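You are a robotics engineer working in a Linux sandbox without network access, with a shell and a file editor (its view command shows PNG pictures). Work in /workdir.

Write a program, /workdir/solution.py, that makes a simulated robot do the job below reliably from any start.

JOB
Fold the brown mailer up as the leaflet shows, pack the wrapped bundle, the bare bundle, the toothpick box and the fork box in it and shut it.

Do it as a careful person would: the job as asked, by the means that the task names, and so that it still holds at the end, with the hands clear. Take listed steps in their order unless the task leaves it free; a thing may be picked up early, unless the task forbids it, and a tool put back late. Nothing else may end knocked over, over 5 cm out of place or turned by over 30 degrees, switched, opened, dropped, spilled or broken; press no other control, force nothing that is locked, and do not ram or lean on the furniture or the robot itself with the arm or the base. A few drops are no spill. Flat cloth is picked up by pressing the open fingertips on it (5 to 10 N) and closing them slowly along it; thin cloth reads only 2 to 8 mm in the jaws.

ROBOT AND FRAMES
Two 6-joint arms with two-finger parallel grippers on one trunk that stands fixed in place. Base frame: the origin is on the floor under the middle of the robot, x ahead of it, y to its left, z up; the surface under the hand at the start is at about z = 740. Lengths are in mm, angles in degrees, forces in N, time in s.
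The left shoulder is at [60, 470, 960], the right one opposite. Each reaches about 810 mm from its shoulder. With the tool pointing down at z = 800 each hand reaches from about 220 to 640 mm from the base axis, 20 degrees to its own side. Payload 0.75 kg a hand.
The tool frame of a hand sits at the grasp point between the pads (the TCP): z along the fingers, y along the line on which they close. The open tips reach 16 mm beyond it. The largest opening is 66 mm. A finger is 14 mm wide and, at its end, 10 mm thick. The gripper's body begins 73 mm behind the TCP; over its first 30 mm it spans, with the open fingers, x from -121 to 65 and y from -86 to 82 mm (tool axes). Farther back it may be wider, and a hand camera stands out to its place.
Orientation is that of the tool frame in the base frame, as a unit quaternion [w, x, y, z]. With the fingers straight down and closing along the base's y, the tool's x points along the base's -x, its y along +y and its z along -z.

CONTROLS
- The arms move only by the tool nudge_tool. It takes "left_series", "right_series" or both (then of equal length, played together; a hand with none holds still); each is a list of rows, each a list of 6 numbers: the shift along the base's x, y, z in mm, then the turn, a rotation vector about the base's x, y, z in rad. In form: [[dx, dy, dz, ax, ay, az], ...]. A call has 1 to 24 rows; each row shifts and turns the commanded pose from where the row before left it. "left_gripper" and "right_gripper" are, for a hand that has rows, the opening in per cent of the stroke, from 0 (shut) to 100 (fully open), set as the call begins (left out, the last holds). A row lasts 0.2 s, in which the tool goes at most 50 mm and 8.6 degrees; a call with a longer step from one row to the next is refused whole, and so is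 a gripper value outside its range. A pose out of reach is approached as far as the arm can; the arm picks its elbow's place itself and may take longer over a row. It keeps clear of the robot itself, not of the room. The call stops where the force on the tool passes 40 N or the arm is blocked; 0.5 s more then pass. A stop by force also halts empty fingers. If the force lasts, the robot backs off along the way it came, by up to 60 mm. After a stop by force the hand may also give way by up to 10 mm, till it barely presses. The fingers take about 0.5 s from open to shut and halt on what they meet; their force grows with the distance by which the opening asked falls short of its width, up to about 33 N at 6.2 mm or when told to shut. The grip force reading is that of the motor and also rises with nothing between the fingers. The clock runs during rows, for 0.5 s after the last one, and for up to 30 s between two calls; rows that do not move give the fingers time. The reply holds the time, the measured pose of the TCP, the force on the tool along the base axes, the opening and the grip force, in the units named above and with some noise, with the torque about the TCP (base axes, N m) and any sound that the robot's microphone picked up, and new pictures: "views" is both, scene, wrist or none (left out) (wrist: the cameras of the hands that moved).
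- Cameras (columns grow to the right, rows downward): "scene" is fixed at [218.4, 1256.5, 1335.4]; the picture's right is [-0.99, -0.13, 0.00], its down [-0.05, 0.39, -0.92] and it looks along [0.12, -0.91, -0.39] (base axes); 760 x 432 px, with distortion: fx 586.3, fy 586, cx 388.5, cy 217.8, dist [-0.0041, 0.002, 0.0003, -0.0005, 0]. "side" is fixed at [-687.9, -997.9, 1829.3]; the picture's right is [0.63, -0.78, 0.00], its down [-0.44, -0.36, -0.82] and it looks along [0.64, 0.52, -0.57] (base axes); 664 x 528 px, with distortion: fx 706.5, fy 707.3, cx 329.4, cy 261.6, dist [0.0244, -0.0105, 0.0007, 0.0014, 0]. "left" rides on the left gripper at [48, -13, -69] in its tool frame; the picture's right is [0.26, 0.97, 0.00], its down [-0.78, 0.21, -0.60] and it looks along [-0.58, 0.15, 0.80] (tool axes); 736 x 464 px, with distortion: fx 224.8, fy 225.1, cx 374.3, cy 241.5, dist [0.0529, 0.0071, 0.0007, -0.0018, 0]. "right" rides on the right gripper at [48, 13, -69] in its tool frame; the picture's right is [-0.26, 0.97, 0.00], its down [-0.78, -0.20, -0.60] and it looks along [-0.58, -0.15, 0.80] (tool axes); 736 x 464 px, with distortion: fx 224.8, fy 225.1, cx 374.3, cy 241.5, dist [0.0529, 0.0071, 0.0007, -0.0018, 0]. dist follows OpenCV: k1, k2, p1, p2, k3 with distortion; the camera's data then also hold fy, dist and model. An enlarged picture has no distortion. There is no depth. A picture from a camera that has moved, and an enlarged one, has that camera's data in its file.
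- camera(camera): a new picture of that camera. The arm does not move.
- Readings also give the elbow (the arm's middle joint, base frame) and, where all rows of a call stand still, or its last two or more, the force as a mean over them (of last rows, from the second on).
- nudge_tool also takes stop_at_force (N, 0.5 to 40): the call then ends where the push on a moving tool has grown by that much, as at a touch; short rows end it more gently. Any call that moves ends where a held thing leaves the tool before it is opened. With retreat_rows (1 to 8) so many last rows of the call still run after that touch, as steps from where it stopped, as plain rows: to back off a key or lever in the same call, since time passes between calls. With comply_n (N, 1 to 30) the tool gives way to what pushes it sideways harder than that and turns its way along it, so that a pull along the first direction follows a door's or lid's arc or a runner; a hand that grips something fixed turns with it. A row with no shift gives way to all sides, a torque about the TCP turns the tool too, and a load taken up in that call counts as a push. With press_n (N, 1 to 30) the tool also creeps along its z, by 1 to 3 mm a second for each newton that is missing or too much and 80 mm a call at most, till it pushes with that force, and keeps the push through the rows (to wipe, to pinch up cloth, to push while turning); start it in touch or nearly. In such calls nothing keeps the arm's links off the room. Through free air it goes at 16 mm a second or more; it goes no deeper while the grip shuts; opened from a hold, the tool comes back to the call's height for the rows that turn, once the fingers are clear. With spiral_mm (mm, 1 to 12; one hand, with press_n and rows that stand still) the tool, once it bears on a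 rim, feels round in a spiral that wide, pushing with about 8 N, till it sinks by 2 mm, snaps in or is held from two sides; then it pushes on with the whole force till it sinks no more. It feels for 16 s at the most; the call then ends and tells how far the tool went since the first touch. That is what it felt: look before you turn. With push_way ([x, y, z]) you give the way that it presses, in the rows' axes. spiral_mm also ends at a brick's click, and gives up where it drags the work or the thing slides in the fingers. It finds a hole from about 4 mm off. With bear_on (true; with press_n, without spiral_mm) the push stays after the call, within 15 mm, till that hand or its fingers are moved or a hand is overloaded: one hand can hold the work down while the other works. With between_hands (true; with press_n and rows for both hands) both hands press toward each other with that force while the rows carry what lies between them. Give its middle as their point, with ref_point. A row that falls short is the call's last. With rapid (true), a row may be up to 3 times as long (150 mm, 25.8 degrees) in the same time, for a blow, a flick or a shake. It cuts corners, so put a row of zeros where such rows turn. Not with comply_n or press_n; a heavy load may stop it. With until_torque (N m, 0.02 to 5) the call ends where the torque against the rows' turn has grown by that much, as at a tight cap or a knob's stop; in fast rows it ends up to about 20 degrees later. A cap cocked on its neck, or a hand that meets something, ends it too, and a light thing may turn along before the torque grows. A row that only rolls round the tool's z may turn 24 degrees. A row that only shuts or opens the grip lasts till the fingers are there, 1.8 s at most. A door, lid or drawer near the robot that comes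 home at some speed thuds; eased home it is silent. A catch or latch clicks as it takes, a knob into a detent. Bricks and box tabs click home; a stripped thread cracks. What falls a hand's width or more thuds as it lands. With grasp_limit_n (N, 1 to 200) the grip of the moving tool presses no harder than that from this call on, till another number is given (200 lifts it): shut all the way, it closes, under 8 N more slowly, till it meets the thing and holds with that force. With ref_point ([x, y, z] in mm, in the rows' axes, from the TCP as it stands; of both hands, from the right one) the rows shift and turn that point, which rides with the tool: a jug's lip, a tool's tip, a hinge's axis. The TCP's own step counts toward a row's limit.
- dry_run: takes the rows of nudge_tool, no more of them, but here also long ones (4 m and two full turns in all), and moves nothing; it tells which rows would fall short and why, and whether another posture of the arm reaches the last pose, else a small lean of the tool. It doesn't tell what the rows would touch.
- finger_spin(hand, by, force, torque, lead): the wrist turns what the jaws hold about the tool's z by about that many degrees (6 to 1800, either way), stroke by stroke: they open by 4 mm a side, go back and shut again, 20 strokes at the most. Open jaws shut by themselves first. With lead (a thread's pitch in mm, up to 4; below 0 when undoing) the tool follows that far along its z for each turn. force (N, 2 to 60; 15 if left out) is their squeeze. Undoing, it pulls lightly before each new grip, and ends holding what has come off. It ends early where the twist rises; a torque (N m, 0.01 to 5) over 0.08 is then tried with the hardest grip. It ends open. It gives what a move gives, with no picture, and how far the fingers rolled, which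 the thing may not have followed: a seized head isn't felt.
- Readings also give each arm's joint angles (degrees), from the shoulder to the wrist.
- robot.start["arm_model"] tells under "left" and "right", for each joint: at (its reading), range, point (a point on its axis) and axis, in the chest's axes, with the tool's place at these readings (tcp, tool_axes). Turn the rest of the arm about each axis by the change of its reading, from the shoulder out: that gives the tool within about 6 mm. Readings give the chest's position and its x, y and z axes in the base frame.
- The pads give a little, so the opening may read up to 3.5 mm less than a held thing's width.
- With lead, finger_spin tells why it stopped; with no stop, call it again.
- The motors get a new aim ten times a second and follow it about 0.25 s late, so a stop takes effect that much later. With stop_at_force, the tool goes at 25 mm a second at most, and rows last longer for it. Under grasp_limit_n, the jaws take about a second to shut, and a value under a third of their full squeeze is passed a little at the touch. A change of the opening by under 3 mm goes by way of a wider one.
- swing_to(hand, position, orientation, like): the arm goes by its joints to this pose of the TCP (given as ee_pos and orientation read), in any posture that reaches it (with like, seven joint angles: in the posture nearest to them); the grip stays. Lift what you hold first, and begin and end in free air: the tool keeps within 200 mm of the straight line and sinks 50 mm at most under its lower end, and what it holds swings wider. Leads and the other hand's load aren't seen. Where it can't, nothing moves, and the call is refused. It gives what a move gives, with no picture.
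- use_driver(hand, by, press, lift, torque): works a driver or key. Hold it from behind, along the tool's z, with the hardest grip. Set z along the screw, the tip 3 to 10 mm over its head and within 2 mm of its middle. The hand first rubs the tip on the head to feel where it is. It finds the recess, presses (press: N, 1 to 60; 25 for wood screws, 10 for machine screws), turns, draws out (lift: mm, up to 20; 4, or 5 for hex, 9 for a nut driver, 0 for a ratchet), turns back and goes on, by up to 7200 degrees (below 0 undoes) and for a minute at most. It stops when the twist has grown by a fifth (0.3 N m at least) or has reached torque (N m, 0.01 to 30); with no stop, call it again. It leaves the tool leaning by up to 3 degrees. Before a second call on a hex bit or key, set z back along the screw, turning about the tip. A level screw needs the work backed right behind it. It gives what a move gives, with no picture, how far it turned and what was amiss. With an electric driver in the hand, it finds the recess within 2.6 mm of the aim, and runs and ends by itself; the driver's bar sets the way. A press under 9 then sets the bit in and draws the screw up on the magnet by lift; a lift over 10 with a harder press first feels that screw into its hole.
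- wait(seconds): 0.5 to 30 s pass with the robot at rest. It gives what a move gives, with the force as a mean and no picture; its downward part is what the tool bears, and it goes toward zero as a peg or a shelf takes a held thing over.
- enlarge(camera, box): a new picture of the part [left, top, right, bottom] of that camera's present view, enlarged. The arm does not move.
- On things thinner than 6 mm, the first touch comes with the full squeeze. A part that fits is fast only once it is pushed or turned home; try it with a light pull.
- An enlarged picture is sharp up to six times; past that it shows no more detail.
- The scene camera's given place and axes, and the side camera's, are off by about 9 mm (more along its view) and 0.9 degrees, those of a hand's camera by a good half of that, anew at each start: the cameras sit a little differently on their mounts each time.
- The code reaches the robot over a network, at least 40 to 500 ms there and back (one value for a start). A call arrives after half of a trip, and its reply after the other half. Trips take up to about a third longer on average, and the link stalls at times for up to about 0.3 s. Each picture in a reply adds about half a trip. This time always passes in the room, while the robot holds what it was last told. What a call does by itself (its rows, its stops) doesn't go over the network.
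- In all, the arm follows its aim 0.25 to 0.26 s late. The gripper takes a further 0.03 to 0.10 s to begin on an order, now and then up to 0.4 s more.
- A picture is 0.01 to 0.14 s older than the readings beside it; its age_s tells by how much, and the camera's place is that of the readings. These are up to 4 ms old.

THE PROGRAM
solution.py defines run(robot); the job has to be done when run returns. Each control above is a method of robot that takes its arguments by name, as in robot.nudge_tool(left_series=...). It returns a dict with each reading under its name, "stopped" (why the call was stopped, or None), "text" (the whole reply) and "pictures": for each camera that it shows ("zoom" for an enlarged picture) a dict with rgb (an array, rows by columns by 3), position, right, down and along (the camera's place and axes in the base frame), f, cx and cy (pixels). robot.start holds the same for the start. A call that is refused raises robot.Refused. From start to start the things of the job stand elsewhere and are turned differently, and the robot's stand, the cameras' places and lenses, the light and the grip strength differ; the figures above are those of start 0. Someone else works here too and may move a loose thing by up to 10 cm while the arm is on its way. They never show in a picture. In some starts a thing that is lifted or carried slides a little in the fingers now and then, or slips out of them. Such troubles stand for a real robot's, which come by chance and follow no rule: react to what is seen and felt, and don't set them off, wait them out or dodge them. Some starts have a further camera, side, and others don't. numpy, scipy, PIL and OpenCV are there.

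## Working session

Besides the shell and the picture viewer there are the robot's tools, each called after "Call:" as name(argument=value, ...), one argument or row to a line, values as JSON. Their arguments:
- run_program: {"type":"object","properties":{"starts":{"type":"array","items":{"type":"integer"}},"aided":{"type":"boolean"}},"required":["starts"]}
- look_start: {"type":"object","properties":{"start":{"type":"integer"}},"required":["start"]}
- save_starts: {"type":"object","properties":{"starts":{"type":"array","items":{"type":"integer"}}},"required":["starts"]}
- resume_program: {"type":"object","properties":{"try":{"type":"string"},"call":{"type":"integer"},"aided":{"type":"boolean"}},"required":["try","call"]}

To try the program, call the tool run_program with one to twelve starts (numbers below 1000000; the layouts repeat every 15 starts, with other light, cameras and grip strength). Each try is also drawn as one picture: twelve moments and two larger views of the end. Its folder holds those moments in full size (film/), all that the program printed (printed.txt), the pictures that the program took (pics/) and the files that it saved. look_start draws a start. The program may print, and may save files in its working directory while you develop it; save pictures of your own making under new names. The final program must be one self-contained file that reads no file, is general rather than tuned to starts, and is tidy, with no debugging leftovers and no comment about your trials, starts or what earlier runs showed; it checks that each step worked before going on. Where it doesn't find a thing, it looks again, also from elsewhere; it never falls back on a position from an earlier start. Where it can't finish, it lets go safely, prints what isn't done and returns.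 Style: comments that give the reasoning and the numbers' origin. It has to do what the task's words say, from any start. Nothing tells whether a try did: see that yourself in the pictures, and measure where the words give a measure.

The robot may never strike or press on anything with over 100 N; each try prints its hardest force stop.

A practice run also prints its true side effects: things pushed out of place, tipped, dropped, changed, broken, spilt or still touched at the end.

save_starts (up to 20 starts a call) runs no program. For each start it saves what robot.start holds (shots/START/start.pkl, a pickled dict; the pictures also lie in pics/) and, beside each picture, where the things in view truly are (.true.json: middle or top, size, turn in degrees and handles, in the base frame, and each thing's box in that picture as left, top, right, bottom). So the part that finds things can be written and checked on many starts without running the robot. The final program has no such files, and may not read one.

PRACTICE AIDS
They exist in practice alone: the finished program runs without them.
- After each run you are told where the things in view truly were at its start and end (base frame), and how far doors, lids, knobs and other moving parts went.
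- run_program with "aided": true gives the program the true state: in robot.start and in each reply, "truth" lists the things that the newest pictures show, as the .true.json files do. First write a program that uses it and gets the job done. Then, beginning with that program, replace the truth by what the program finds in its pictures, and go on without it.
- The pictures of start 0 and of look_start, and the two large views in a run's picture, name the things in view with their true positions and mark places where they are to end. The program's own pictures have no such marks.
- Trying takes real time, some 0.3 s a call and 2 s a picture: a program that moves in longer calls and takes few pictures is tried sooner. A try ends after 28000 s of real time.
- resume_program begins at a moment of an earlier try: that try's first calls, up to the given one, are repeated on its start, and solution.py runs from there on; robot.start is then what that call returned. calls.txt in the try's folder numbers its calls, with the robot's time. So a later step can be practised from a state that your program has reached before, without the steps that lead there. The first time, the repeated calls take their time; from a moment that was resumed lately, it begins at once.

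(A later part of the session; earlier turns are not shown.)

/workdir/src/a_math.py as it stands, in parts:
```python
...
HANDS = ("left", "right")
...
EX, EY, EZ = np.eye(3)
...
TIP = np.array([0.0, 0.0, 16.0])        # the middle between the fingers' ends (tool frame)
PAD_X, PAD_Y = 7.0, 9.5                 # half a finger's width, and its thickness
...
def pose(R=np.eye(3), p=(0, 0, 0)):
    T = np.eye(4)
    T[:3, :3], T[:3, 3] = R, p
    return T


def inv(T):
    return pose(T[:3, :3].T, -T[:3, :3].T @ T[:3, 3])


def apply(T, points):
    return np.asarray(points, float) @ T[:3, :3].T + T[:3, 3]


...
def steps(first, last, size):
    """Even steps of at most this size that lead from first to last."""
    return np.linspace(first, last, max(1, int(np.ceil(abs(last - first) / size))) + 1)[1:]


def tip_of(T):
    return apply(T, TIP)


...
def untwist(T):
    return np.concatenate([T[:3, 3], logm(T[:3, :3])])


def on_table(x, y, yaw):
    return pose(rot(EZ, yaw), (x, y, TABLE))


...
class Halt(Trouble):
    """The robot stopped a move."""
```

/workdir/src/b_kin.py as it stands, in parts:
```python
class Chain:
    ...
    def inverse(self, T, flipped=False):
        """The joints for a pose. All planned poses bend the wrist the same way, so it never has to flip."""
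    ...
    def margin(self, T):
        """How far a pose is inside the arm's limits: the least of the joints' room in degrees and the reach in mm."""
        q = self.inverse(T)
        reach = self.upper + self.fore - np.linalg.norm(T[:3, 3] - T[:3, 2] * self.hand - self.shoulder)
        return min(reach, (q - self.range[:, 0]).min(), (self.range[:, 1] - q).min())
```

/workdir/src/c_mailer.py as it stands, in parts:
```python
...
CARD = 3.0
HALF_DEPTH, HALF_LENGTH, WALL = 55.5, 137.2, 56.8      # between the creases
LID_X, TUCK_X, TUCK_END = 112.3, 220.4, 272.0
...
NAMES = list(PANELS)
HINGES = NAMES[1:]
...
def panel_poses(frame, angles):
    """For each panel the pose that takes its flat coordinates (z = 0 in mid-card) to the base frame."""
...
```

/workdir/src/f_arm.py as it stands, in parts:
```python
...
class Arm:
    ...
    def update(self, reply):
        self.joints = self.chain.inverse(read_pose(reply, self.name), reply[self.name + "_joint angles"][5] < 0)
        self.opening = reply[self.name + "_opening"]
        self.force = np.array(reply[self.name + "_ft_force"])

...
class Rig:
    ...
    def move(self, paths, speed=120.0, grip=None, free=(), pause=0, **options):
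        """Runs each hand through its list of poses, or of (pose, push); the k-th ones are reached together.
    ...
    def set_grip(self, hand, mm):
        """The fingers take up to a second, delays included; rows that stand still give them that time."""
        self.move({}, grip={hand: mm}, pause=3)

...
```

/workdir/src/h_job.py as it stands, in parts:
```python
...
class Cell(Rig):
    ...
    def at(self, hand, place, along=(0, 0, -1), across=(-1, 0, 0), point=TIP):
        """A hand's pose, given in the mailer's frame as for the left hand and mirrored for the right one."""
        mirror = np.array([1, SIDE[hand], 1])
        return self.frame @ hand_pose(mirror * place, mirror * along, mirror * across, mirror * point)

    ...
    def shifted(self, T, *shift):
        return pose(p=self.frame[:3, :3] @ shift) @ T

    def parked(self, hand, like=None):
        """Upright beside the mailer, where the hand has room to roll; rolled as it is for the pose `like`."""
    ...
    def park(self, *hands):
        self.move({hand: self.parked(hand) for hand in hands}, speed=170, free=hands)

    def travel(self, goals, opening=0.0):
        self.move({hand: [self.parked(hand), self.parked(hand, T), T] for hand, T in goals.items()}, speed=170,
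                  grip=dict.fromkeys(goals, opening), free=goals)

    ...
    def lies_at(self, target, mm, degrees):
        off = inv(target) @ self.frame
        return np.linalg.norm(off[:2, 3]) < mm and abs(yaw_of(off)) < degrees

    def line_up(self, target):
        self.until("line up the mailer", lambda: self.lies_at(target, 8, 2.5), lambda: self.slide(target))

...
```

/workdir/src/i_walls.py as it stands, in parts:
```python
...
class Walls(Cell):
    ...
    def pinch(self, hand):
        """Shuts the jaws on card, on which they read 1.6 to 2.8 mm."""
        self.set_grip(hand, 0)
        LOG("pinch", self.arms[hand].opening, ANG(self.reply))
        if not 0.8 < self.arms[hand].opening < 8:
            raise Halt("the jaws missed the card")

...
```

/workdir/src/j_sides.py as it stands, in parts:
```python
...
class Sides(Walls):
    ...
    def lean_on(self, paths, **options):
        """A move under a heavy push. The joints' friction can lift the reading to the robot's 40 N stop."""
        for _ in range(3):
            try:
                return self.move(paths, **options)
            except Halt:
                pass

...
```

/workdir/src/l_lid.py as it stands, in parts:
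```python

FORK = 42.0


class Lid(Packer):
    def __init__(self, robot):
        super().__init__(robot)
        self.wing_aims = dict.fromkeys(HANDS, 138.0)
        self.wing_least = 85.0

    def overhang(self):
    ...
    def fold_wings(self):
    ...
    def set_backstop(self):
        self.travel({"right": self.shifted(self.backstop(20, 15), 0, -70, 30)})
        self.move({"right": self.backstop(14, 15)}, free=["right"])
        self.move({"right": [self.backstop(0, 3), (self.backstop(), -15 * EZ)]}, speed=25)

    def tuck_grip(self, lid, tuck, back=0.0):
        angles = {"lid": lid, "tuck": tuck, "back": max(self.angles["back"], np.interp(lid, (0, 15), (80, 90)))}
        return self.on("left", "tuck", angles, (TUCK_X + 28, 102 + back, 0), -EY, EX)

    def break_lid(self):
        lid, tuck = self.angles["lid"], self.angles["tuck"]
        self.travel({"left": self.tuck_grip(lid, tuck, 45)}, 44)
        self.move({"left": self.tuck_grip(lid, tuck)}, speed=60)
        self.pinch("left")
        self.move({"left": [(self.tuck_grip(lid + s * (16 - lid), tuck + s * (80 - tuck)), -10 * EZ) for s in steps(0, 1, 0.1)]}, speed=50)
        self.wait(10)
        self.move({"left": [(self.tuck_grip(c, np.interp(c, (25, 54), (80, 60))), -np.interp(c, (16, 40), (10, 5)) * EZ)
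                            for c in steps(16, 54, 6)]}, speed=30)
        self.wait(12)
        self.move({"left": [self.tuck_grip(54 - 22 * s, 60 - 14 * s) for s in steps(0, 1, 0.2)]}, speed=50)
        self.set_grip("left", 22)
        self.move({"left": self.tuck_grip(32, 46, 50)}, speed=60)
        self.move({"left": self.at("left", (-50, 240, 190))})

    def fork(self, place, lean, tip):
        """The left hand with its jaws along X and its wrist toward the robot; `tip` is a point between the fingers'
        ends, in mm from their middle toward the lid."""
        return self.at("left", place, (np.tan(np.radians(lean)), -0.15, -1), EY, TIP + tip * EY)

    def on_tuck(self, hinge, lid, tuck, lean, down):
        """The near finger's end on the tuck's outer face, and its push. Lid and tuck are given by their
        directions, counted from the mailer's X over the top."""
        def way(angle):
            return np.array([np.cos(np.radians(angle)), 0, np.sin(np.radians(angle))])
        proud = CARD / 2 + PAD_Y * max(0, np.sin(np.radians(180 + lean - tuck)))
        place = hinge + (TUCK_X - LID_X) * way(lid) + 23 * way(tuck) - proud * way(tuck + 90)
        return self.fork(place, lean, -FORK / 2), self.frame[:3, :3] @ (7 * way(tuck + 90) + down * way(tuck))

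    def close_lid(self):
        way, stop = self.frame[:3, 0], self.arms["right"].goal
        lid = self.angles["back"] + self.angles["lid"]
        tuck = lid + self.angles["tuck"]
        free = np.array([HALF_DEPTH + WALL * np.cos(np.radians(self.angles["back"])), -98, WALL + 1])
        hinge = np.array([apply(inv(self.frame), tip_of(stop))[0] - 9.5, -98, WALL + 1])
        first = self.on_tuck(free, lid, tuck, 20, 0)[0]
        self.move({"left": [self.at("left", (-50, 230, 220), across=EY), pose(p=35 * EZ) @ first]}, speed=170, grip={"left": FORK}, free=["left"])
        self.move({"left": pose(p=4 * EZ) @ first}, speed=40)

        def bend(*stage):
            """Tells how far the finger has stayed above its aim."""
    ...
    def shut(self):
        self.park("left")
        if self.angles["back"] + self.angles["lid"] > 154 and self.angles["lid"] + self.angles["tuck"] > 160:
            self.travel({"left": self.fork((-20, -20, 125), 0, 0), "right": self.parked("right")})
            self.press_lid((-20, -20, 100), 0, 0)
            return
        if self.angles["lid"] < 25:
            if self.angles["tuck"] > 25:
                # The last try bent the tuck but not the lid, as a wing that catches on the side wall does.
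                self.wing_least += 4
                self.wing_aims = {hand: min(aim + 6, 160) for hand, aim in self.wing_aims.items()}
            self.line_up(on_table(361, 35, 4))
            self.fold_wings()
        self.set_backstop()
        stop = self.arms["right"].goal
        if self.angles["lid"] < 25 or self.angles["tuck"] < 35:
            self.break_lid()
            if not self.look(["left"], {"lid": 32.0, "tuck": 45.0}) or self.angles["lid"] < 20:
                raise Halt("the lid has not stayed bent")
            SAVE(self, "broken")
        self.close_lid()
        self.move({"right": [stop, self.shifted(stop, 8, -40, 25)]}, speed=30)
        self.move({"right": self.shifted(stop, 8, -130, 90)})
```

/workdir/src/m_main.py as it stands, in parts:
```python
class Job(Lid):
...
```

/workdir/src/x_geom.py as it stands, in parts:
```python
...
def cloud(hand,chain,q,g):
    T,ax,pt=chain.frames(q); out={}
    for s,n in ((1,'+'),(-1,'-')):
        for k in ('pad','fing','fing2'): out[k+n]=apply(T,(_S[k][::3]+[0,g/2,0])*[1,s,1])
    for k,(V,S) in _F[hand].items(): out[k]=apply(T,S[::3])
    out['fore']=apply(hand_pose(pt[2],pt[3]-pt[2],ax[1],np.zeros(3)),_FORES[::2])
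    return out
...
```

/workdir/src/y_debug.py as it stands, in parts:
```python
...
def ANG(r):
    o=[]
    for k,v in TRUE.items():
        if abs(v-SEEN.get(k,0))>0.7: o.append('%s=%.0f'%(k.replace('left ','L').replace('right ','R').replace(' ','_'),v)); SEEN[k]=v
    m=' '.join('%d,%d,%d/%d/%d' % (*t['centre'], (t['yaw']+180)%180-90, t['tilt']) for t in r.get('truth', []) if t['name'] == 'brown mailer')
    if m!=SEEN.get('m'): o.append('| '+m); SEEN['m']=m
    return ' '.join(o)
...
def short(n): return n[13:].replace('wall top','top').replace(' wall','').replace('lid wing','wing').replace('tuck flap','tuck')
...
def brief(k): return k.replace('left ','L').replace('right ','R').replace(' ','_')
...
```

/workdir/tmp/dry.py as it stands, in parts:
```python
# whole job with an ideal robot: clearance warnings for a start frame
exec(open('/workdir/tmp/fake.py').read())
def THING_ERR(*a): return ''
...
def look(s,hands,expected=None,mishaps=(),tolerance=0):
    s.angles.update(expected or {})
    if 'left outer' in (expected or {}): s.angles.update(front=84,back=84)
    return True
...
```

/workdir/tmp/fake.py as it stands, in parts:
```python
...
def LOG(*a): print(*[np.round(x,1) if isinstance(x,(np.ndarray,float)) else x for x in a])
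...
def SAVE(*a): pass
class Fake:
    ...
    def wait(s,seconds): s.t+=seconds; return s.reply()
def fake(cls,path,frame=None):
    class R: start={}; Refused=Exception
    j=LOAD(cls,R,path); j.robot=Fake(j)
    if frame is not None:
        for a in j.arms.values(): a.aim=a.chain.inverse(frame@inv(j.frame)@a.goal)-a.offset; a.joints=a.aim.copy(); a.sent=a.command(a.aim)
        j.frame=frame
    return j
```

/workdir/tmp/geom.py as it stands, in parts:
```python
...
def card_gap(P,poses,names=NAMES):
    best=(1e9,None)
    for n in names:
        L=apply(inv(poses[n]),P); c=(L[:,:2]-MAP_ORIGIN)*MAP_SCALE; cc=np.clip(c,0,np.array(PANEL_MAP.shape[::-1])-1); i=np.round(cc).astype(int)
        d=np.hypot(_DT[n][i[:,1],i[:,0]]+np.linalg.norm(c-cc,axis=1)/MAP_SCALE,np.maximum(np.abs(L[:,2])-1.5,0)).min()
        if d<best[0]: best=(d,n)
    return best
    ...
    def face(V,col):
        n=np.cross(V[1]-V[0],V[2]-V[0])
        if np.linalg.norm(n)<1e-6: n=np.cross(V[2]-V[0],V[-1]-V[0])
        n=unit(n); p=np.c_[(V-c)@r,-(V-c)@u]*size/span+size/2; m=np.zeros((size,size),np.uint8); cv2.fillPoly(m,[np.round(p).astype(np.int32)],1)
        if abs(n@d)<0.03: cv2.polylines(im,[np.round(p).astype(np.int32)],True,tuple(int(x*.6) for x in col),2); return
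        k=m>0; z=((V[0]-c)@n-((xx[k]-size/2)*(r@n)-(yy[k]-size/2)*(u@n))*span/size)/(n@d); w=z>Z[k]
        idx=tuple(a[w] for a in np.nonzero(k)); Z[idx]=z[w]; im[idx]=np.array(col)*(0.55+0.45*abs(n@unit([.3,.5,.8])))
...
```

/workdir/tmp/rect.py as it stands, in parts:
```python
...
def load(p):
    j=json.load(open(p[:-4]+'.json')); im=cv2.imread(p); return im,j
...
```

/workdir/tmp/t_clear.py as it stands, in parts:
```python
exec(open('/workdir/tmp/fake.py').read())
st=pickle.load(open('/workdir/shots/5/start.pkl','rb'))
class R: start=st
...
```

```bash
cd /workdir && F='s/ (Ltop|Rtop|Linner|Rinner|Rwing|Lwing|Rfront_ear|Lfront_ear)=[0-9\/]+//g'; for n in 321 322 323 324 325 327 328 329; do echo == $n $(grep -E '^(left|right) wing' runs/082_start$n/log.txt | sed -E 's/.* (1[0-9][0-9]\.[0-9]).*([LR]wing=[0-9]+).*/\1 \2/' | tr '\n' ' '); awk '/STEP shut/{f=1} f&&/^pinch/{g=1} g' runs/082_start$n/log.txt | sed -E "$F" | grep -v '^CK' | sed -E 's/^\[([0-9]+)[^]]*\]/\1/; s/,741\/[0-9-]+\/0//' | cut -c1-110 | grep -v '^pinch'; done; grep -E 'HALT|again|STOPPED|MOVED' runs/082_*/log.txt | cut -c6-170
```

```text
== 321 138.0 Rwing=144 138.0 Lwing=158
LOOK #419 0.017 [363.9 37.3] 4.3 err [1.2 -0.9] -0.2 lid=30/31 tuck=46/46 | back=90 lid=31 tuck=46 | 360,37
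126 err [-6.1 -1.2 -4.3] 1.05 lid=40 tuck=54 | 360,36
131 err [-4.9 -0.9 -0.9] 1.15 lid=45 tuck=61 | 361,37
136 err [-3.0 -0.6 1.1] 1.21 lid=49 tuck=73 | 362,37,742/4/0
142 err [-0.1 -0.4 4.7] 1.23 lid=51 tuck=89
145 err [2.7 0.1 4.1] 1.28 lid=52 tuck=109
151 err [2.8 0.8 0.2] 1.18 lid=58 tuck=114 | 362,37
157 err [4.3 0.8 0.0] 1.21 lid=64 tuck=116
163 err [6.2 2.0 0.5] 1.05 lid=70 | 364,38
LOOK #430 0.003 [367.3 37.9] 3.3 err [1.0 -1.3] -0.1 lid=70/70 tuck=104/116 | 
eased [-4.8 -96.2 81.1] lid=65 tuck=109 | 364,39
err [-1.3 -1.9 6.3] lid=84 tuck=46 | 364,38
LOOK #444 0.001 [368.9 40.8] 2.6 err [2.6 -0.4] -0.1 lid=51/52 tuck=63/62 | back=91 lid=52 tuck=62 | 364,40
STEP shut the lid t=1268
142 err [0.7 2.7 -6.0] -0.41 lid=57 tuck=68 | 368,41
142 err [-0.4 3.2 -5.5] -0.47 tuck=77 | 368,41,742/3/0
142 err [0.3 3.4 -4.3] -0.43 tuck=88 | 368,41,743/3/1
142 err [0.9 2.1 -2.3] -0.43 tuck=101 | 368,41,743/3/2
145 err [-0.1 0.4 -0.7] -0.37 lid=59 tuck=113 | 366,40,743/4/2
151 err [-2.3 1.1 -9.0] -0.34 lid=69 tuck=115 | 368,41,743/4/1
157 err [-0.6 2.4 -9.5] -0.34 lid=75 | 370,42,743/3/1
163 err [1.6 3.1 -7.9] -0.49 lid=80 | 371,42,742/2/1
LOOK #460 0.001 [374.5 41.7] 2.4 err [1.1 -1.6] -0.1 lid=79/80 tuck=104/115 | 
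eased [-8.2 -95.4 72.7] lid=76 tuck=97 | 370,42,742/2/1
err [2.4 1.0 -0.8] lid=91 tuck=88 | 370,42
LOOK #474 0.000 [373.8 42.6] 2.1 err [2.3 -0.3] -0.4 lid=86/91 tuck=89/88 | | 369,42
END true [32 -1 13] yaw -178 tilt 0 true [-11 -10  13] yaw 0 tilt 0 true [10 56 33] yaw -87 tilt 0 true [ 10 -
== 322 138.0 Rwing=159 138.0 Lwing=156
LOOK #419 0.001 [362.4 36.6] 4.1 err [0.5 -1.4] 0.1 lid=29/30 tuck=43/45 | back=91 lid=30 tuck=45 | 353,35
126 err [-9.9 -3.0 0.7] 1.92 lid=37 tuck=51
131 err [-8.0 -3.1 -3.1] 1.81 lid=43 tuck=63 | 356,35
136 err [-5.7 -2.5 -1.1] 1.94 lid=46 tuck=76 | 358,36,742/4/0
142 err [0.3 -1.6 3.1] 1.83 tuck=95
145 err [6.6 0.1 5.3] 1.75 lid=45 tuck=116 | 359,37,742/4/0
  #427 t=1212.9 L [-8.4 -97.9 103.1] err [7.8 0.1 12.5] F [-9 14 0] op 43.6 R [70.3 -104.4 4.7] err [1.7 -1.4 
  #428 t=1214.7 L [-11.2 -98.3 98.7] err [5.1 -0.3 8.1] F [-6 10 0] op 43.5 R [70.3 -104.9 4.8] err [1.7 -1.9 
  #429 t=1215.7 L [-10.8 -99.6 101.4] err [5.5 -1.6 10.8] F [-4 7 0] op 43.5 R [70.3 -104.9 4.8] err [1.7 -1.9
151 err [5.5 -1.6 10.8] 1.70 
157 err [8.9 2.2 4.1] 1.55 lid=57 tuck=122 | 363,39
163 err [10.7 2.7 4.1] 1.53 lid=63 tuck=123
LOOK #432 0.002 [372.7 41.1] 2.0 err [1.4 -1.2] 0.1 lid=62/63 tuck=104/123 | 
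eased [-0.2 -98.9 84.9] lid=59 tuck=119 | 362,40,742/2/0
err [-2.0 1.3 -0.6] lid=91 tuck=88 | 362,40
LOOK #446 0.000 [370.0 42.6] 0.6 err [1.4 -0.3] 0.1 lid=86/91 tuck=88/88 | | 360,40
END true [29 -5 13] yaw -180 tilt 0 true [-16  -1  13] yaw 0 tilt 0 true [ 4 57 33] yaw -90 tilt 0 true [  4 -
== 323 138.0 Rwing=153 138.0 Lwing=154
LOOK #419 0.005 [358.1 36.7] 3.1 err [0.4 -0.6] 0.1 lid=32/32 tuck=43/45 | back=89 lid=32 tuck=45 | 350,33
126 err [-8.1 -2.4 -4.1] 1.47 lid=42 tuck=51 | 351,33
131 err [-5.4 -1.8 -3.9] 1.51 lid=48 tuck=58 | 354,33
136 err [-4.6 -0.4 -2.5] 1.46 lid=51 tuck=71 | 356,34
142 err [-0.2 -0.2 2.6] 1.54 tuck=91 | 357,34
145 err [2.7 -0.5 2.8] 1.40 lid=52 tuck=109 | 356,33
151 err [3.1 0.1 0.2] 1.42 lid=60 tuck=114
157 err [4.3 1.5 -0.0] 1.38 lid=66 tuck=115 | 358,34
163 err [6.6 3.0 1.4] 1.29 lid=71 tuck=116 | 359,35
LOOK #430 0.002 [367.5 40.1] 2.4 err [1.0 0.7] 0.0 lid=70/71 tuck=104/116 | 
eased [-2.9 -97.6 82.2] lid=66 tuck=106 | 359,36
err [-1.9 -1.7 7.1] lid=85 tuck=46 | 359,34
LOOK #444 0.001 [367.1 39.5] 1.6 err [1.0 -0.0] -0.2 lid=51/53 tuck=67/62 | back=90 lid=53 tuck=62 | 359,35
STEP shut the lid t=1384
141 err [0.9 2.3 -5.0] -0.55 lid=56 tuck=72 | 360,36
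141 err [0.2 3.2 -4.6] -0.51 tuck=80 | 362,36,742/1/0
141 err [1.3 3.3 -3.3] -0.54 tuck=91 | 362,36,742/1/1
142 err [2.0 2.9 -1.5] -0.41 tuck=100 | 362,36,743/1/1
145 err [1.5 0.9 0.9] -0.47 lid=58 tuck=113 | 360,35,743/2/2
151 err [-0.2 1.7 -5.4] -0.50 lid=67 tuck=116 | 361,35,742/1/1
157 err [0.7 2.8 -6.3] -0.45 lid=74 | 363,36,742/0/1
163 err [2.9 3.6 -6.7] -0.46 lid=79 | 364,37,742/0/0
LOOK #460 0.002 [372.6 41.4] 0.5 err [1.0 0.7] 0.0 lid=79/79 tuck=104/116 | 
eased [-5.5 -96.2 73.9] lid=75 tuck=99 | 365,37,742/-1/0
err [3.1 2.3 -0.7] lid=93 tuck=86 | 363,37
LOOK #474 0.002 [372.3 40.7] -0.5 err [2.4 -0.1] -0.1 lid=87/93 tuck=86/86 | 
END true [31 -5 13] yaw 179 tilt 0 true [-14 -11  13] yaw -1 tilt 0 true [ 7 53 33] yaw -90 tilt 0 true [  5 -
== 324 138.0 Rwing=157 138.0 Lwing=153
LOOK #416 0.007 [361.6 35.2] 3.7 err [1.3 -0.4] -0.0 lid=33/31 tuck=42/44 | back=91 lid=31 tuck=44 | 356,32
128 err [-11.2 -0.1 -11.4] 0.35 lid=45 tuck=50
132 err [-10.4 -0.1 -8.0] 0.45 lid=50 tuck=58 | 356,32,742/3/0
137 err [-9.5 0.3 -8.1] 0.41 lid=55 tuck=70 | 357,32,742/3/1
142 err [-6.7 -0.9 -3.6] 0.40 lid=58 tuck=84 | 355,31,743/4/1
145 err [-5.4 -0.5 -2.3] 0.33 tuck=102 | 356,31,742/4/1
151 err [-5.7 0.3 -8.6] 0.33 lid=67 tuck=107 | 357,32,742/3/1
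157 err [-3.9 2.2 -9.2] 0.37 lid=73 | 359,33,742/2/0
163 err [-0.8 2.6 -7.0] 0.37 lid=78 tuck=108 | 360,33,742/2/0
LOOK #427 0.000 [365.2 35.0] 2.4 err [0.9 -1.9] -0.1 lid=77/78 tuck=104/108 | 
eased [-11.1 -95.3 73.5] back=87 lid=91 front=83 tuck=87 | 357,36,748/-1/6
err [-2.0 1.3 -0.2] back=86 lid=96 tuck=83 | 349,32
LOOK #441 0.001 [356.0 34.6] -0.1 err [2.4 0.2] -0.2 lid=93/96 tuck=75/83 | | 349,31
END true [33 -5 13] yaw -180 tilt 0 true [-4 -4 13] yaw -1 tilt 0 true [14 53 33] yaw -91 tilt 0 true [ 13 -49
== 325 138.0 Rwing=149 138.0 Lwing=154
LOOK #426 0.000 [361.8 31.9] 4.4 err [0.8 -2.8] 0.0 lid=30/31 tuck=41/46 | back=90 lid=31 tuck=46 | 359,33
126 err [-6.1 -1.7 -0.6] 2.06 lid=39 tuck=50 | 359,32
131 err [-4.8 -2.2 0.5] 2.16 lid=44 tuck=60 | 360,32
136 err [-2.9 -2.1 1.6] 2.15 lid=47 tuck=76 | 361,32
142 err [1.1 -1.4 5.0] 2.25 lid=49 tuck=93 | 362,32,742/4/0
145 err [3.5 -1.2 5.6] 2.15 lid=50 tuck=110 | 362,33,742/4/0
151 err [4.0 -1.0 2.0] 2.15 lid=58 tuck=117 | 362,33
157 err [4.8 -0.5 2.6] 2.09 lid=63
163 err [11.7 1.3 5.4] 2.09 tuck=122 | 363,33
LOOK #437 0.003 [365.2 34.3] 3.7 err [1.0 -0.9] -0.1 lid=62/62 tuck=104/129 | back=90 tuck=129
eased [2.1 -98.4 86.3] back=91 lid=48 tuck=131 | 363,35
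err [-1.3 -4.9 12.7] lid=74 tuck=106 | 359,27,742/4/0
LOOK #451 0.000 [364.8 26.6] 4.4 err [1.6 -0.5] 0.1 lid=47/47 tuck=77/75 | lid=47 tuck=75 | 362,25
STEP shut the lid t=1439
139 err [2.6 2.8 -4.2] 1.37 lid=52 tuck=84 | 365,26
140 err [3.1 4.3 -4.1] 1.36 lid=52 tuck=93 | 367,27,742/4/0
141 err [3.3 4.5 -2.7] 1.35 tuck=100
142 err [4.9 4.5 -1.9] 1.35 lid=54 tuck=112 | 367,27,742/4/1
145 err [4.8 2.8 -0.1] 1.39 lid=56 tuck=123 | 366,27,743/5/2
151 err [6.4 4.0 -4.0] 1.39 lid=59 tuck=126 | 367,27,742/4/1
157 err [7.9 4.0 -2.3] 1.28 lid=64 | 368,28,742/4/0
163 err [9.6 4.3 -1.2] 1.29 lid=69
LOOK #466 0.000 [370.7 28.1] 3.9 err [1.2 -1.8] -0.0 lid=68/69 tuck=104/126 | 
eased [-0.2 -94.7 79.7] lid=58 tuck=122
err [-0.5 0.6 -0.2] lid=91 tuck=88 | 367,27
LOOK #480 0.000 [369.8 28.9] 3.5 err [1.8 0.6] -0.1 lid=85/91 tuck=87/88 | | 367,26
END true [37 -5 13] yaw -177 tilt 0 true [-3 -6 13] yaw 3 tilt 0 true [14 54 33] yaw -87 tilt 0 true [ 16 -47 
== 327 138.0 Rwing=151 138.0 Lwing=159
LOOK #414 0.017 [363.2 36.9] 3.1 err [1.5 -2.0] 0.3 lid=31/30 tuck=43/45 | back=91 lid=30 tuck=45 | 363,41
127 err [-9.3 -1.0 -7.6] -1.15 lid=41 tuck=55
132 err [-8.9 -0.9 -3.5] -1.07 lid=46 tuck=62 | 363,41,742/3/0
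137 err [-8.8 -0.9 -2.7] -1.11 lid=50 tuck=75 | 364,41,742/3/0
142 err [-5.8 -1.1 0.5] -1.10 lid=53 tuck=92
145 err [-3.0 -0.8 1.9] -1.14 lid=54 tuck=113
151 err [-3.5 -0.3 -3.6] -1.14 lid=62 tuck=117 | 364,41
157 err [-1.7 0.3 -4.7] -1.24 lid=68 tuck=118 | 365,41,742/3/0
163 err [1.1 1.9 -3.3] -1.24 lid=73 tuck=119 | 366,42
LOOK #425 0.002 [365.6 37.8] 2.3 err [0.7 -2.1] 0.2 lid=72/73 tuck=104/119 | 
eased [-7.5 -96.9 77.3] lid=68 tuck=110 | 367,43,742/2/0
err [0.8 0.6 0.4] front=84 lid=91 tuck=88 | 367,43
LOOK #439 0.000 [366.6 40.1] 1.1 err [1.9 -0.4] 0.1 lid=91/91 tuck=88/88 | | 366,43
END true [38  1 13] yaw -179 tilt 0 true [-5  1 13] yaw 0 tilt 0 true [14 63 33] yaw -89 tilt 0 true [ 12 -43 
== 328 138.0 Rwing=142 138.0 Lwing=161 144.6 Rwing=149
LOOK #442 0.011 [357.1 36.3] 3.0 err [1.2 -0.4] -0.0 lid=30/30 tuck=42/44 | back=91 lid=30 tuck=44 | 352,35
126 err [-7.5 -0.3 -8.7] 0.68 lid=44 tuck=47 | 355,35
131 err [-2.7 1.4 -1.7] 0.78 lid=48 tuck=51 | 358,37
136 err [-3.4 0.8 3.2] 0.72 lid=50 tuck=59
142 err [-3.6 -1.2 7.6] 0.76 lid=52 tuck=76 | 357,35,742/6/0
145 err [-2.7 -0.7 7.2] 0.76 lid=53 tuck=97 | 356,35,742/6/0
151 err [-1.8 -1.3 4.3] 0.77 lid=60 tuck=105 | 356,35
157 err [-1.4 0.3 2.2] 0.77 lid=67 | 358,36,742/5/0
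163 err [0.3 2.4 0.4] 0.64 lid=74 | 361,38,742/4/0
LOOK #453 0.002 [365.5 37.4] 3.7 err [0.9 -1.9] 0.0 lid=73/74 tuck=108/106 | 
eased [-10.0 -96.1 81.1] lid=69 tuck=97 | 361,38
err [-1.5 1.0 -0.7] lid=92 tuck=87
LOOK #467 0.005 [365.1 35.6] 2.7 err [1.5 -3.7] -0.1 lid=87/92 tuck=88/87 | | 360,38
END true [36 -1 13] yaw -177 tilt 0 true [-10  -2  13] yaw 2 tilt 0 true [ 6 61 33] yaw -87 tilt 0 true [ 10 -
== 329 138.0 Rwing=149 138.0 Lwing=160
LOOK #419 0.001 [361.4 36.7] 3.8 err [1.3 -1.7] 0.2 lid=33/32 tuck=44/45 | back=89 lid=32 tuck=45
126 err [-6.2 -1.7 -3.4] -0.93 lid=42 tuck=49 | 354,37
131 err [-5.8 -1.8 -2.2] -0.84 lid=47 tuck=58 | 355,37
137 err [-6.1 -2.1 -0.5] -0.79 lid=51 tuck=68
142 err [-3.9 -2.1 3.2] -0.81 lid=53 tuck=86 | 355,37,742/5/0
145 err [-1.5 -2.2 4.3] -0.87 tuck=105
151 err [-1.1 -2.0 2.1] -0.87 lid=61 tuck=112
157 err [-0.8 -1.6 -0.6] -0.94 lid=68 tuck=113 | 356,37
163 err [1.2 0.1 -1.4] -0.95 lid=75 | 357,38
LOOK #430 0.000 [364.9 36.8] 3.4 err [0.6 -1.9] -0.1 lid=73/75 tuck=104/113 | 
eased [-6.2 -97.5 79.2] lid=71 tuck=97 | 358,38
err [1.1 0.9 -1.5] lid=93 tuck=86 | 357,39
LOOK #444 0.001 [365.8 38.5] 2.8 err [2.3 -0.1] -0.1 lid=91/93 tuck=88/86 | | 357,38
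END true [31 -1 13] yaw -177 tilt 0 true [-13  -4  13] yaw 1 tilt 0 true [ 8 57 33] yaw -87 tilt 0 true [  5 -
082_start320/log.txt:  MOVED fork box t=986 [370.0 -360.0 750.0] -12.00 -> [354.0 -321.0 750.0] -18.00 0 hands [305.9 291.1 854.3] [308.7 -350.6 848.1]
082_start320/log.txt:  MOVED fork box t=0 [354.0 -321.0 750.0] -18.00 -> [345.0 -297.0 750.0] -19.00 0 hands [306.0 291.1 854.4] [371.0 -362.4 782.7]
082_start320/log.txt:HALT the tuck is not inside the front wall
082_start320/log.txt:HALT the tuck is not inside the front wall
082_start320/log.txt:HALT the right arm does not reach far enough
082_start320/log.txt:HALT the right arm does not reach far enough
082_start320/log.txt:HALT the right arm does not reach far enough
082_start322/log.txt:  #427 t=1212.9 L [-8.4 -97.9 103.1] err [7.8 0.1 12.5] F [-9 14 0] op 43.6 R [70.3 -104.4 4.7] err [1.7 -1.4 -1.8] F [3 2 1] STOPPED stopped in
082_start322/log.txt:  #428 t=1214.7 L [-11.2 -98.3 98.7] err [5.1 -0.3 8.1] F [-6 10 0] op 43.5 R [70.3 -104.9 4.8] err [1.7 -1.9 -1.7] F [2 2 0] STOPPED stopped in
082_start322/log.txt:  #429 t=1215.7 L [-10.8 -99.6 101.4] err [5.5 -1.6 10.8] F [-4 7 0] op 43.5 R [70.3 -104.9 4.8] err [1.7 -1.9 -1.7] F [1 1 1] STOPPED stopped i
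082_start323/log.txt:  MOVED bare bundle t=883 [493.0 -303.0 750.0] -83.00 -> [552.0 -276.0 750.0] -82.00 0 hands [300.3 273.2 854.2] [446.5 -305.2 848.5]
082_start323/log.txt:  MOVED bare bundle t=0 [552.0 -276.0 750.0] -82.00 -> [569.0 -268.0 750.0] -82.00 0 hands [300.5 273.2 854.2] [505.4 -295.8 783.2]
082_start326/log.txt:HALT the tuck is not inside the front wall
082_start326/log.txt:  #436 t=1310.6 L [-46.6 252.5 114.9] err [3.4 -2.5 -0.1] F [0 -1 2] op 52.6 R [64.5 -106.4 4.6] err [0.9 -1.8 -1.9] F [11 6 -1] STOPPED stopped
082_start330/log.txt:HALT the front edge has not stayed up
082_start330/log.txt:HALT the front edge has not stayed up
082_start330/log.txt:HALT the front edge has not stayed up
```

```bash
cd /workdir
python3 - <<'E'
f='src/l_lid.py'
s=open(f).read()
s=s.replace("dict.fromkeys(HANDS, 138.0)","dict.fromkeys(HANDS, 135.0)")
a=s.index('    def break_lid(self)')
s=s[:a]+'''    def break_lid(self):
        lid, tuck = self.angles["lid"], self.angles["tuck"]
        self.travel({"left": self.tuck_grip(lid, tuck, 45)}, 44)
        self.move({"left": self.tuck_grip(lid, tuck)}, speed=60)
        self.pinch("left")
        self.move({"left": [(self.tuck_grip(lid + s * (16 - lid), tuck + s * (96 - tuck)), -10 * EZ) for s in steps(0, 1, 0.1)]}, speed=50)
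        LOG("tuck bent", ANG(self.reply))
        self.wait(10)
        self.move({"left": [(self.tuck_grip(c, np.interp(c, (16, 25, 54), (96, 82, 62))), -np.interp(c, (16, 40), (10, 5)) * EZ)
                            for c in steps(16, 54, 6)]}, speed=30)
        LOG("lid bent", ANG(self.reply))
        self.wait(12)
        self.move({"left": [self.tuck_grip(54 - 22 * s, 62 - 8 * s) for s in steps(0, 1, 0.2)]}, speed=50)
        self.set_grip("left", 22)
        self.move({"left": self.tuck_grip(32, 54, 50)}, speed=60)
        self.move({"left": self.at("left", (-50, 240, 190))})

    def fork(self, place, lean, tip):
        """The left hand with its jaws along X and its wrist toward the robot; `tip` is a point between the fingers'
        ends, in mm from their middle toward the lid."""
        return self.at("left", place, (np.tan(np.radians(lean)), -0.15, -1), EY, TIP + tip * EY)

    def on_tuck(self, lid, tuck, lean, shift=0.0):
        """The near finger's end on the tuck's outer face."""
        proud = CARD / 2 + PAD_Y * max(0, np.sin(np.radians(180 + lean - tuck)))
        return self.fork(HINGE + shift * EX + LID * arm_of(lid) + 26 * arm_of(tuck) - proud * arm_of(tuck + 90), lean, -FORK / 2)

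    def on_lid(self, lid, reach, lean):
        """The far finger's end on the lid, that far from the tuck's crease."""
        return self.fork(HINGE + (LID - reach) * arm_of(lid) + CARD / 2 * arm_of(lid - 90), lean, FORK / 2)

    def close_lid(self):
        stop, arm = self.arms["right"].goal, self.arms["left"]
        lid = self.angles["back"] + self.angles["lid"]
        tuck, last = lid + self.angles["tuck"], np.clip(lid + 5, 142, 149)
        strain = np.zeros(3)

        def steer(T, push):
            """Goes to T, and aims the next move beyond its goal by most of what this one fell short."""
            axes = self.frame[:3, :3]
            self.lean_on({"left": (self.shifted(T, *strain), axes @ push), "right": (stop, axes @ (-0.8 * max(0, push[0]), 0, -15))}, speed=25)
            miss = (tip_of(T) - tip_of(arm.pose)) @ axes
            strain[:] = np.clip(strain + 0.7 * miss * (1, 0, 1), -18, 18)
            LOG(" miss", miss, "strain", strain[::2], ANG(self.reply))
        first = self.on_tuck(lid, tuck, 20, WALL * np.cos(np.radians(self.angles["back"])))
        self.move({"left": [self.at("left", (-50, 230, 220), across=EY), pose(p=35 * EZ) @ first]}, speed=170, grip={"left": FORK}, free=["left"])
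        self.move({"left": pose(p=4 * EZ) @ first}, speed=40)
        for s in steps(0, 1, 0.125):
            angle = tuck + s * (last + 102 - tuck)
            steer(self.on_tuck(lid + s ** 0.6 * (last - lid), angle, 20 - 10 * s, 3 * s), (2 + 4 * s) * arm_of(angle + 90))
        self.look([], {"lid": last - self.angles["back"], "tuck": 100.0})
        for deeper in (0, 4, 8):
            for angle in (last + 1, last + 2, *steps(last + 2, 162, 3.5)):
                steer(self.on_tuck(angle, angle + 113, max(angle - 142.5, 4), deeper), 6 * arm_of(angle + 203) + np.interp(angle, (142, 150), (2, 5)) * arm_of(angle + 90))
            LOG("crossed")
            if strain[2] > -15:
                break
        else:
            return self.move({"left": self.shifted(arm.goal, -10, 0, 110)}, speed=50)
        for s in steps(0, 1, 0.25):
            steer(self.on_lid(162 + 10 * s, 42 - 14 * s, 19.5 * (1 - s)), 4 * (1 - s) * EX + 6 * arm_of(252 + 10 * s))
        self.press_lid(apply(inv(self.frame) @ arm.pose, TIP + FORK / 2 * EY), FORK / 2, 60)

    def press_lid(self, place, tip, opening):
        for z, force in ((place[2] - 2, 6), (60, 7), (58, 16)):
            self.lean_on({"left": (self.fork((place[0], place[1], z), 0, tip), -force * EZ)}, speed=20, grip={"left": opening})
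        LOG("err", (tip_of(self.arms["left"].pose) - tip_of(self.arms["left"].goal)) @ self.frame[:3, :3], ANG(self.reply))
        self.wait(30)
        T = self.arms["left"].goal
        self.lean_on({"left": T}, speed=30)
        self.lean_on({"left": [pose(p=up * EZ) @ T for up in (20, 100)]}, speed=40)

    def shut(self):
        self.park("left")
        if self.angles["back"] + self.angles["lid"] > 154 and self.angles["lid"] + self.angles["tuck"] > 160:
            self.travel({"left": self.fork((-20, -20, 125), 0, 0), "right": self.parked("right")})
            self.press_lid((-20, -20, 100), 0, 0)
            return
        if self.angles["lid"] < 25:
            if self.angles["tuck"] > 25:
                # The last try bent the tuck but not the lid, as a wing that catches on the side wall does.
                self.wing_least += 4
                self.wing_aims = {hand: min(aim + 5, 160) for hand, aim in self.wing_aims.items()}
            self.line_up(on_table(361, 35, 4))
            self.fold_wings()
        elif not self.lies_at(on_table(361, 35, 4), 20, 6):
            self.line_up(on_table(361, 35, 4))
        self.set_backstop()
        stop = self.arms["right"].goal
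        if self.angles["lid"] < 25 or self.angles["tuck"] < 47:
            self.break_lid()
            if not self.look(["left"], {"lid": 32.0, "tuck": 54.0}, tolerance=0.15) or self.angles["lid"] < 20:
                raise Halt("the lid has not stayed bent")
            SAVE(self, "broken")
        self.close_lid()
        self.move({"left": self.at("left", (-50, 230, 170), across=EY), "right": [stop, self.shifted(stop, 8, -40, 25)]}, speed=90)
        self.move({"right": self.shifted(stop, 8, -130, 90)})
'''
s=s.replace('''FORK = 42.0
''','''FORK = 42.0
LID = TUCK_X - LID_X
HINGE = np.array([HALF_DEPTH, -98, WALL + CARD / 2])      # the lid's crease, across from the backstop


def arm_of(angle):
    """A direction in the mailer's cross-section, counted from its X over the top."""
    return np.array([np.cos(np.radians(angle)), 0, np.sin(np.radians(angle))])
''')
s=s.replace('''        self.move({"left": self.at("left", (-50, 230, 170), across=EY), "right": [stop, self.shifted(stop, 8, -40, 25)]}, speed=90)
        self.move({"right": self.shifted(stop, 8, -130, 90)})
''','''        self.move({"right": [stop, self.shifted(stop, 8, -40, 25)]}, speed=30)
        self.move({"left": self.at("left", (-50, 230, 170), across=EY), "right": self.shifted(stop, 8, -130, 90)})
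''')
open(f,'w').write(s)
E
cat > tmp/t41.py <<'E'
exec(open('/workdir/tmp/fake.py').read())
st=pickle.load(open('/workdir/shots/5/start.pkl','rb'))
class R: start=st
j=Job(R); j.robot=Fake(j); j.frame=on_table(361,35,4)
def C(h,T,g): return cloud(h,j.arms[h].chain,j.arms[h].chain.inverse(T),g)
A={k:90.0 for k in HINGES}; A.update({'front':83.5,'back':90}); j.angles.update(A)
def rep(tag,T,g,lid,tuck,skip=()):
    P=panel_poses(j.frame,{**A,'lid':lid,'tuck':tuck}); c=C('left',T,g)
    print(tag,'m%d'%j.arms['left'].chain.margin(T),{k+'/'+brief(n):round(card_gap(Q,P,[n])[0],1) for k,Q in c.items() for n in NAMES if (k[:3],n) not in skip and card_gap(Q,P,[n])[0]<6})
for lid,t in ((16,80),(16,90),(16,96),(16,100),(25,82),(54,62),(53,40)): rep((lid,t),j.tuck_grip(lid,t),3,lid,t,[('pad','tuck')])
for a in (143,150,155,162): rep(a,j.on_tuck(a,a+113,max(a-142.5,4)),42,a-90,113)
for s in steps(0,1,.25): rep(s,j.on_lid(162+10*s,42-14*s,19.5*(1-s)),42,72+10*s,113-22*s**.5)
print(untwist(inv(j.on_tuck(162,275,19.5))@j.on_lid(162,42,19.5)))
E
python3 tmp/t41.py; ls runs/082_start320/ck* runs/082_start326/ck* | tr '\n' ' '
```

```text
(16, 80) m38 {}
(16, 90) m37 {'pad+/Lwing': np.float64(3.2)}
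(16, 96) m36 {'pad+/Lwing': np.float64(1.0)}
(16, 100) m36 {'pad+/Lwing': np.float64(0.0)}
(25, 82) m36 {}
(54, 62) m29 {}
(53, 40) m32 {}
143 m17 {'pad+/lid': np.float64(1.6), 'pad-/tuck': np.float64(0.3)}
150 m18 {'pad+/lid': np.float64(0.0), 'pad-/tuck': np.float64(0.2)}
155 m19 {'pad+/lid': np.float64(0.0), 'pad-/tuck': np.float64(0.2)}
162 m20 {'pad+/lid': np.float64(0.0), 'pad-/tuck': np.float64(0.2)}
0.25 m20 {'pad+/lid': np.float64(0.0), 'pad-/tuck': np.float64(0.7)}
0.5 m19 {'pad+/lid': np.float64(0.0), 'pad-/tuck': np.float64(4.3)}
0.75 m18 {'pad+/lid': np.float64(0.0)}
1.0 m16 {'pad+/lid': np.float64(0.0)}
[-0.06  0.2  -0.41  0.    0.    0.  ]
runs/082_start320/ck_019.pkl runs/082_start320/ck_028.pkl runs/082_start320/ck_087.pkl runs/082_start320/ck_112.pkl runs/082_start320/ck_137.pkl runs/082_start320/ck_187.pkl runs/082_start320/ck_240.pkl runs/082_start320/ck_332.pkl runs/082_start320/ck_342.pkl runs/082_start320/ck_369.pkl runs/082_start320/ck_397.pkl runs/082_start320/ck_418.pkl runs/082_start320/ck_440.pkl runs/082_start320/ck_459.pkl runs/082_start320/ck_482.pkl runs/082_start320/ck_495.pkl runs/082_start320/ck_508.pkl runs/082_start320/ck_521.pkl runs/082_start326/ck_019.pkl runs/082_start326/ck_028.pkl runs/082_start326/ck_087.pkl runs/082_start326/ck_112.pkl runs/082_start326/ck_137.pkl runs/082_start326/ck_189.pkl runs/082_start326/ck_242.pkl runs/082_start326/ck_334.pkl runs/082_start326/ck_344.pkl runs/082_start326/ck_371.pkl runs/082_start326/ck_399.pkl runs/082_start326/ck_420.pkl 
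```

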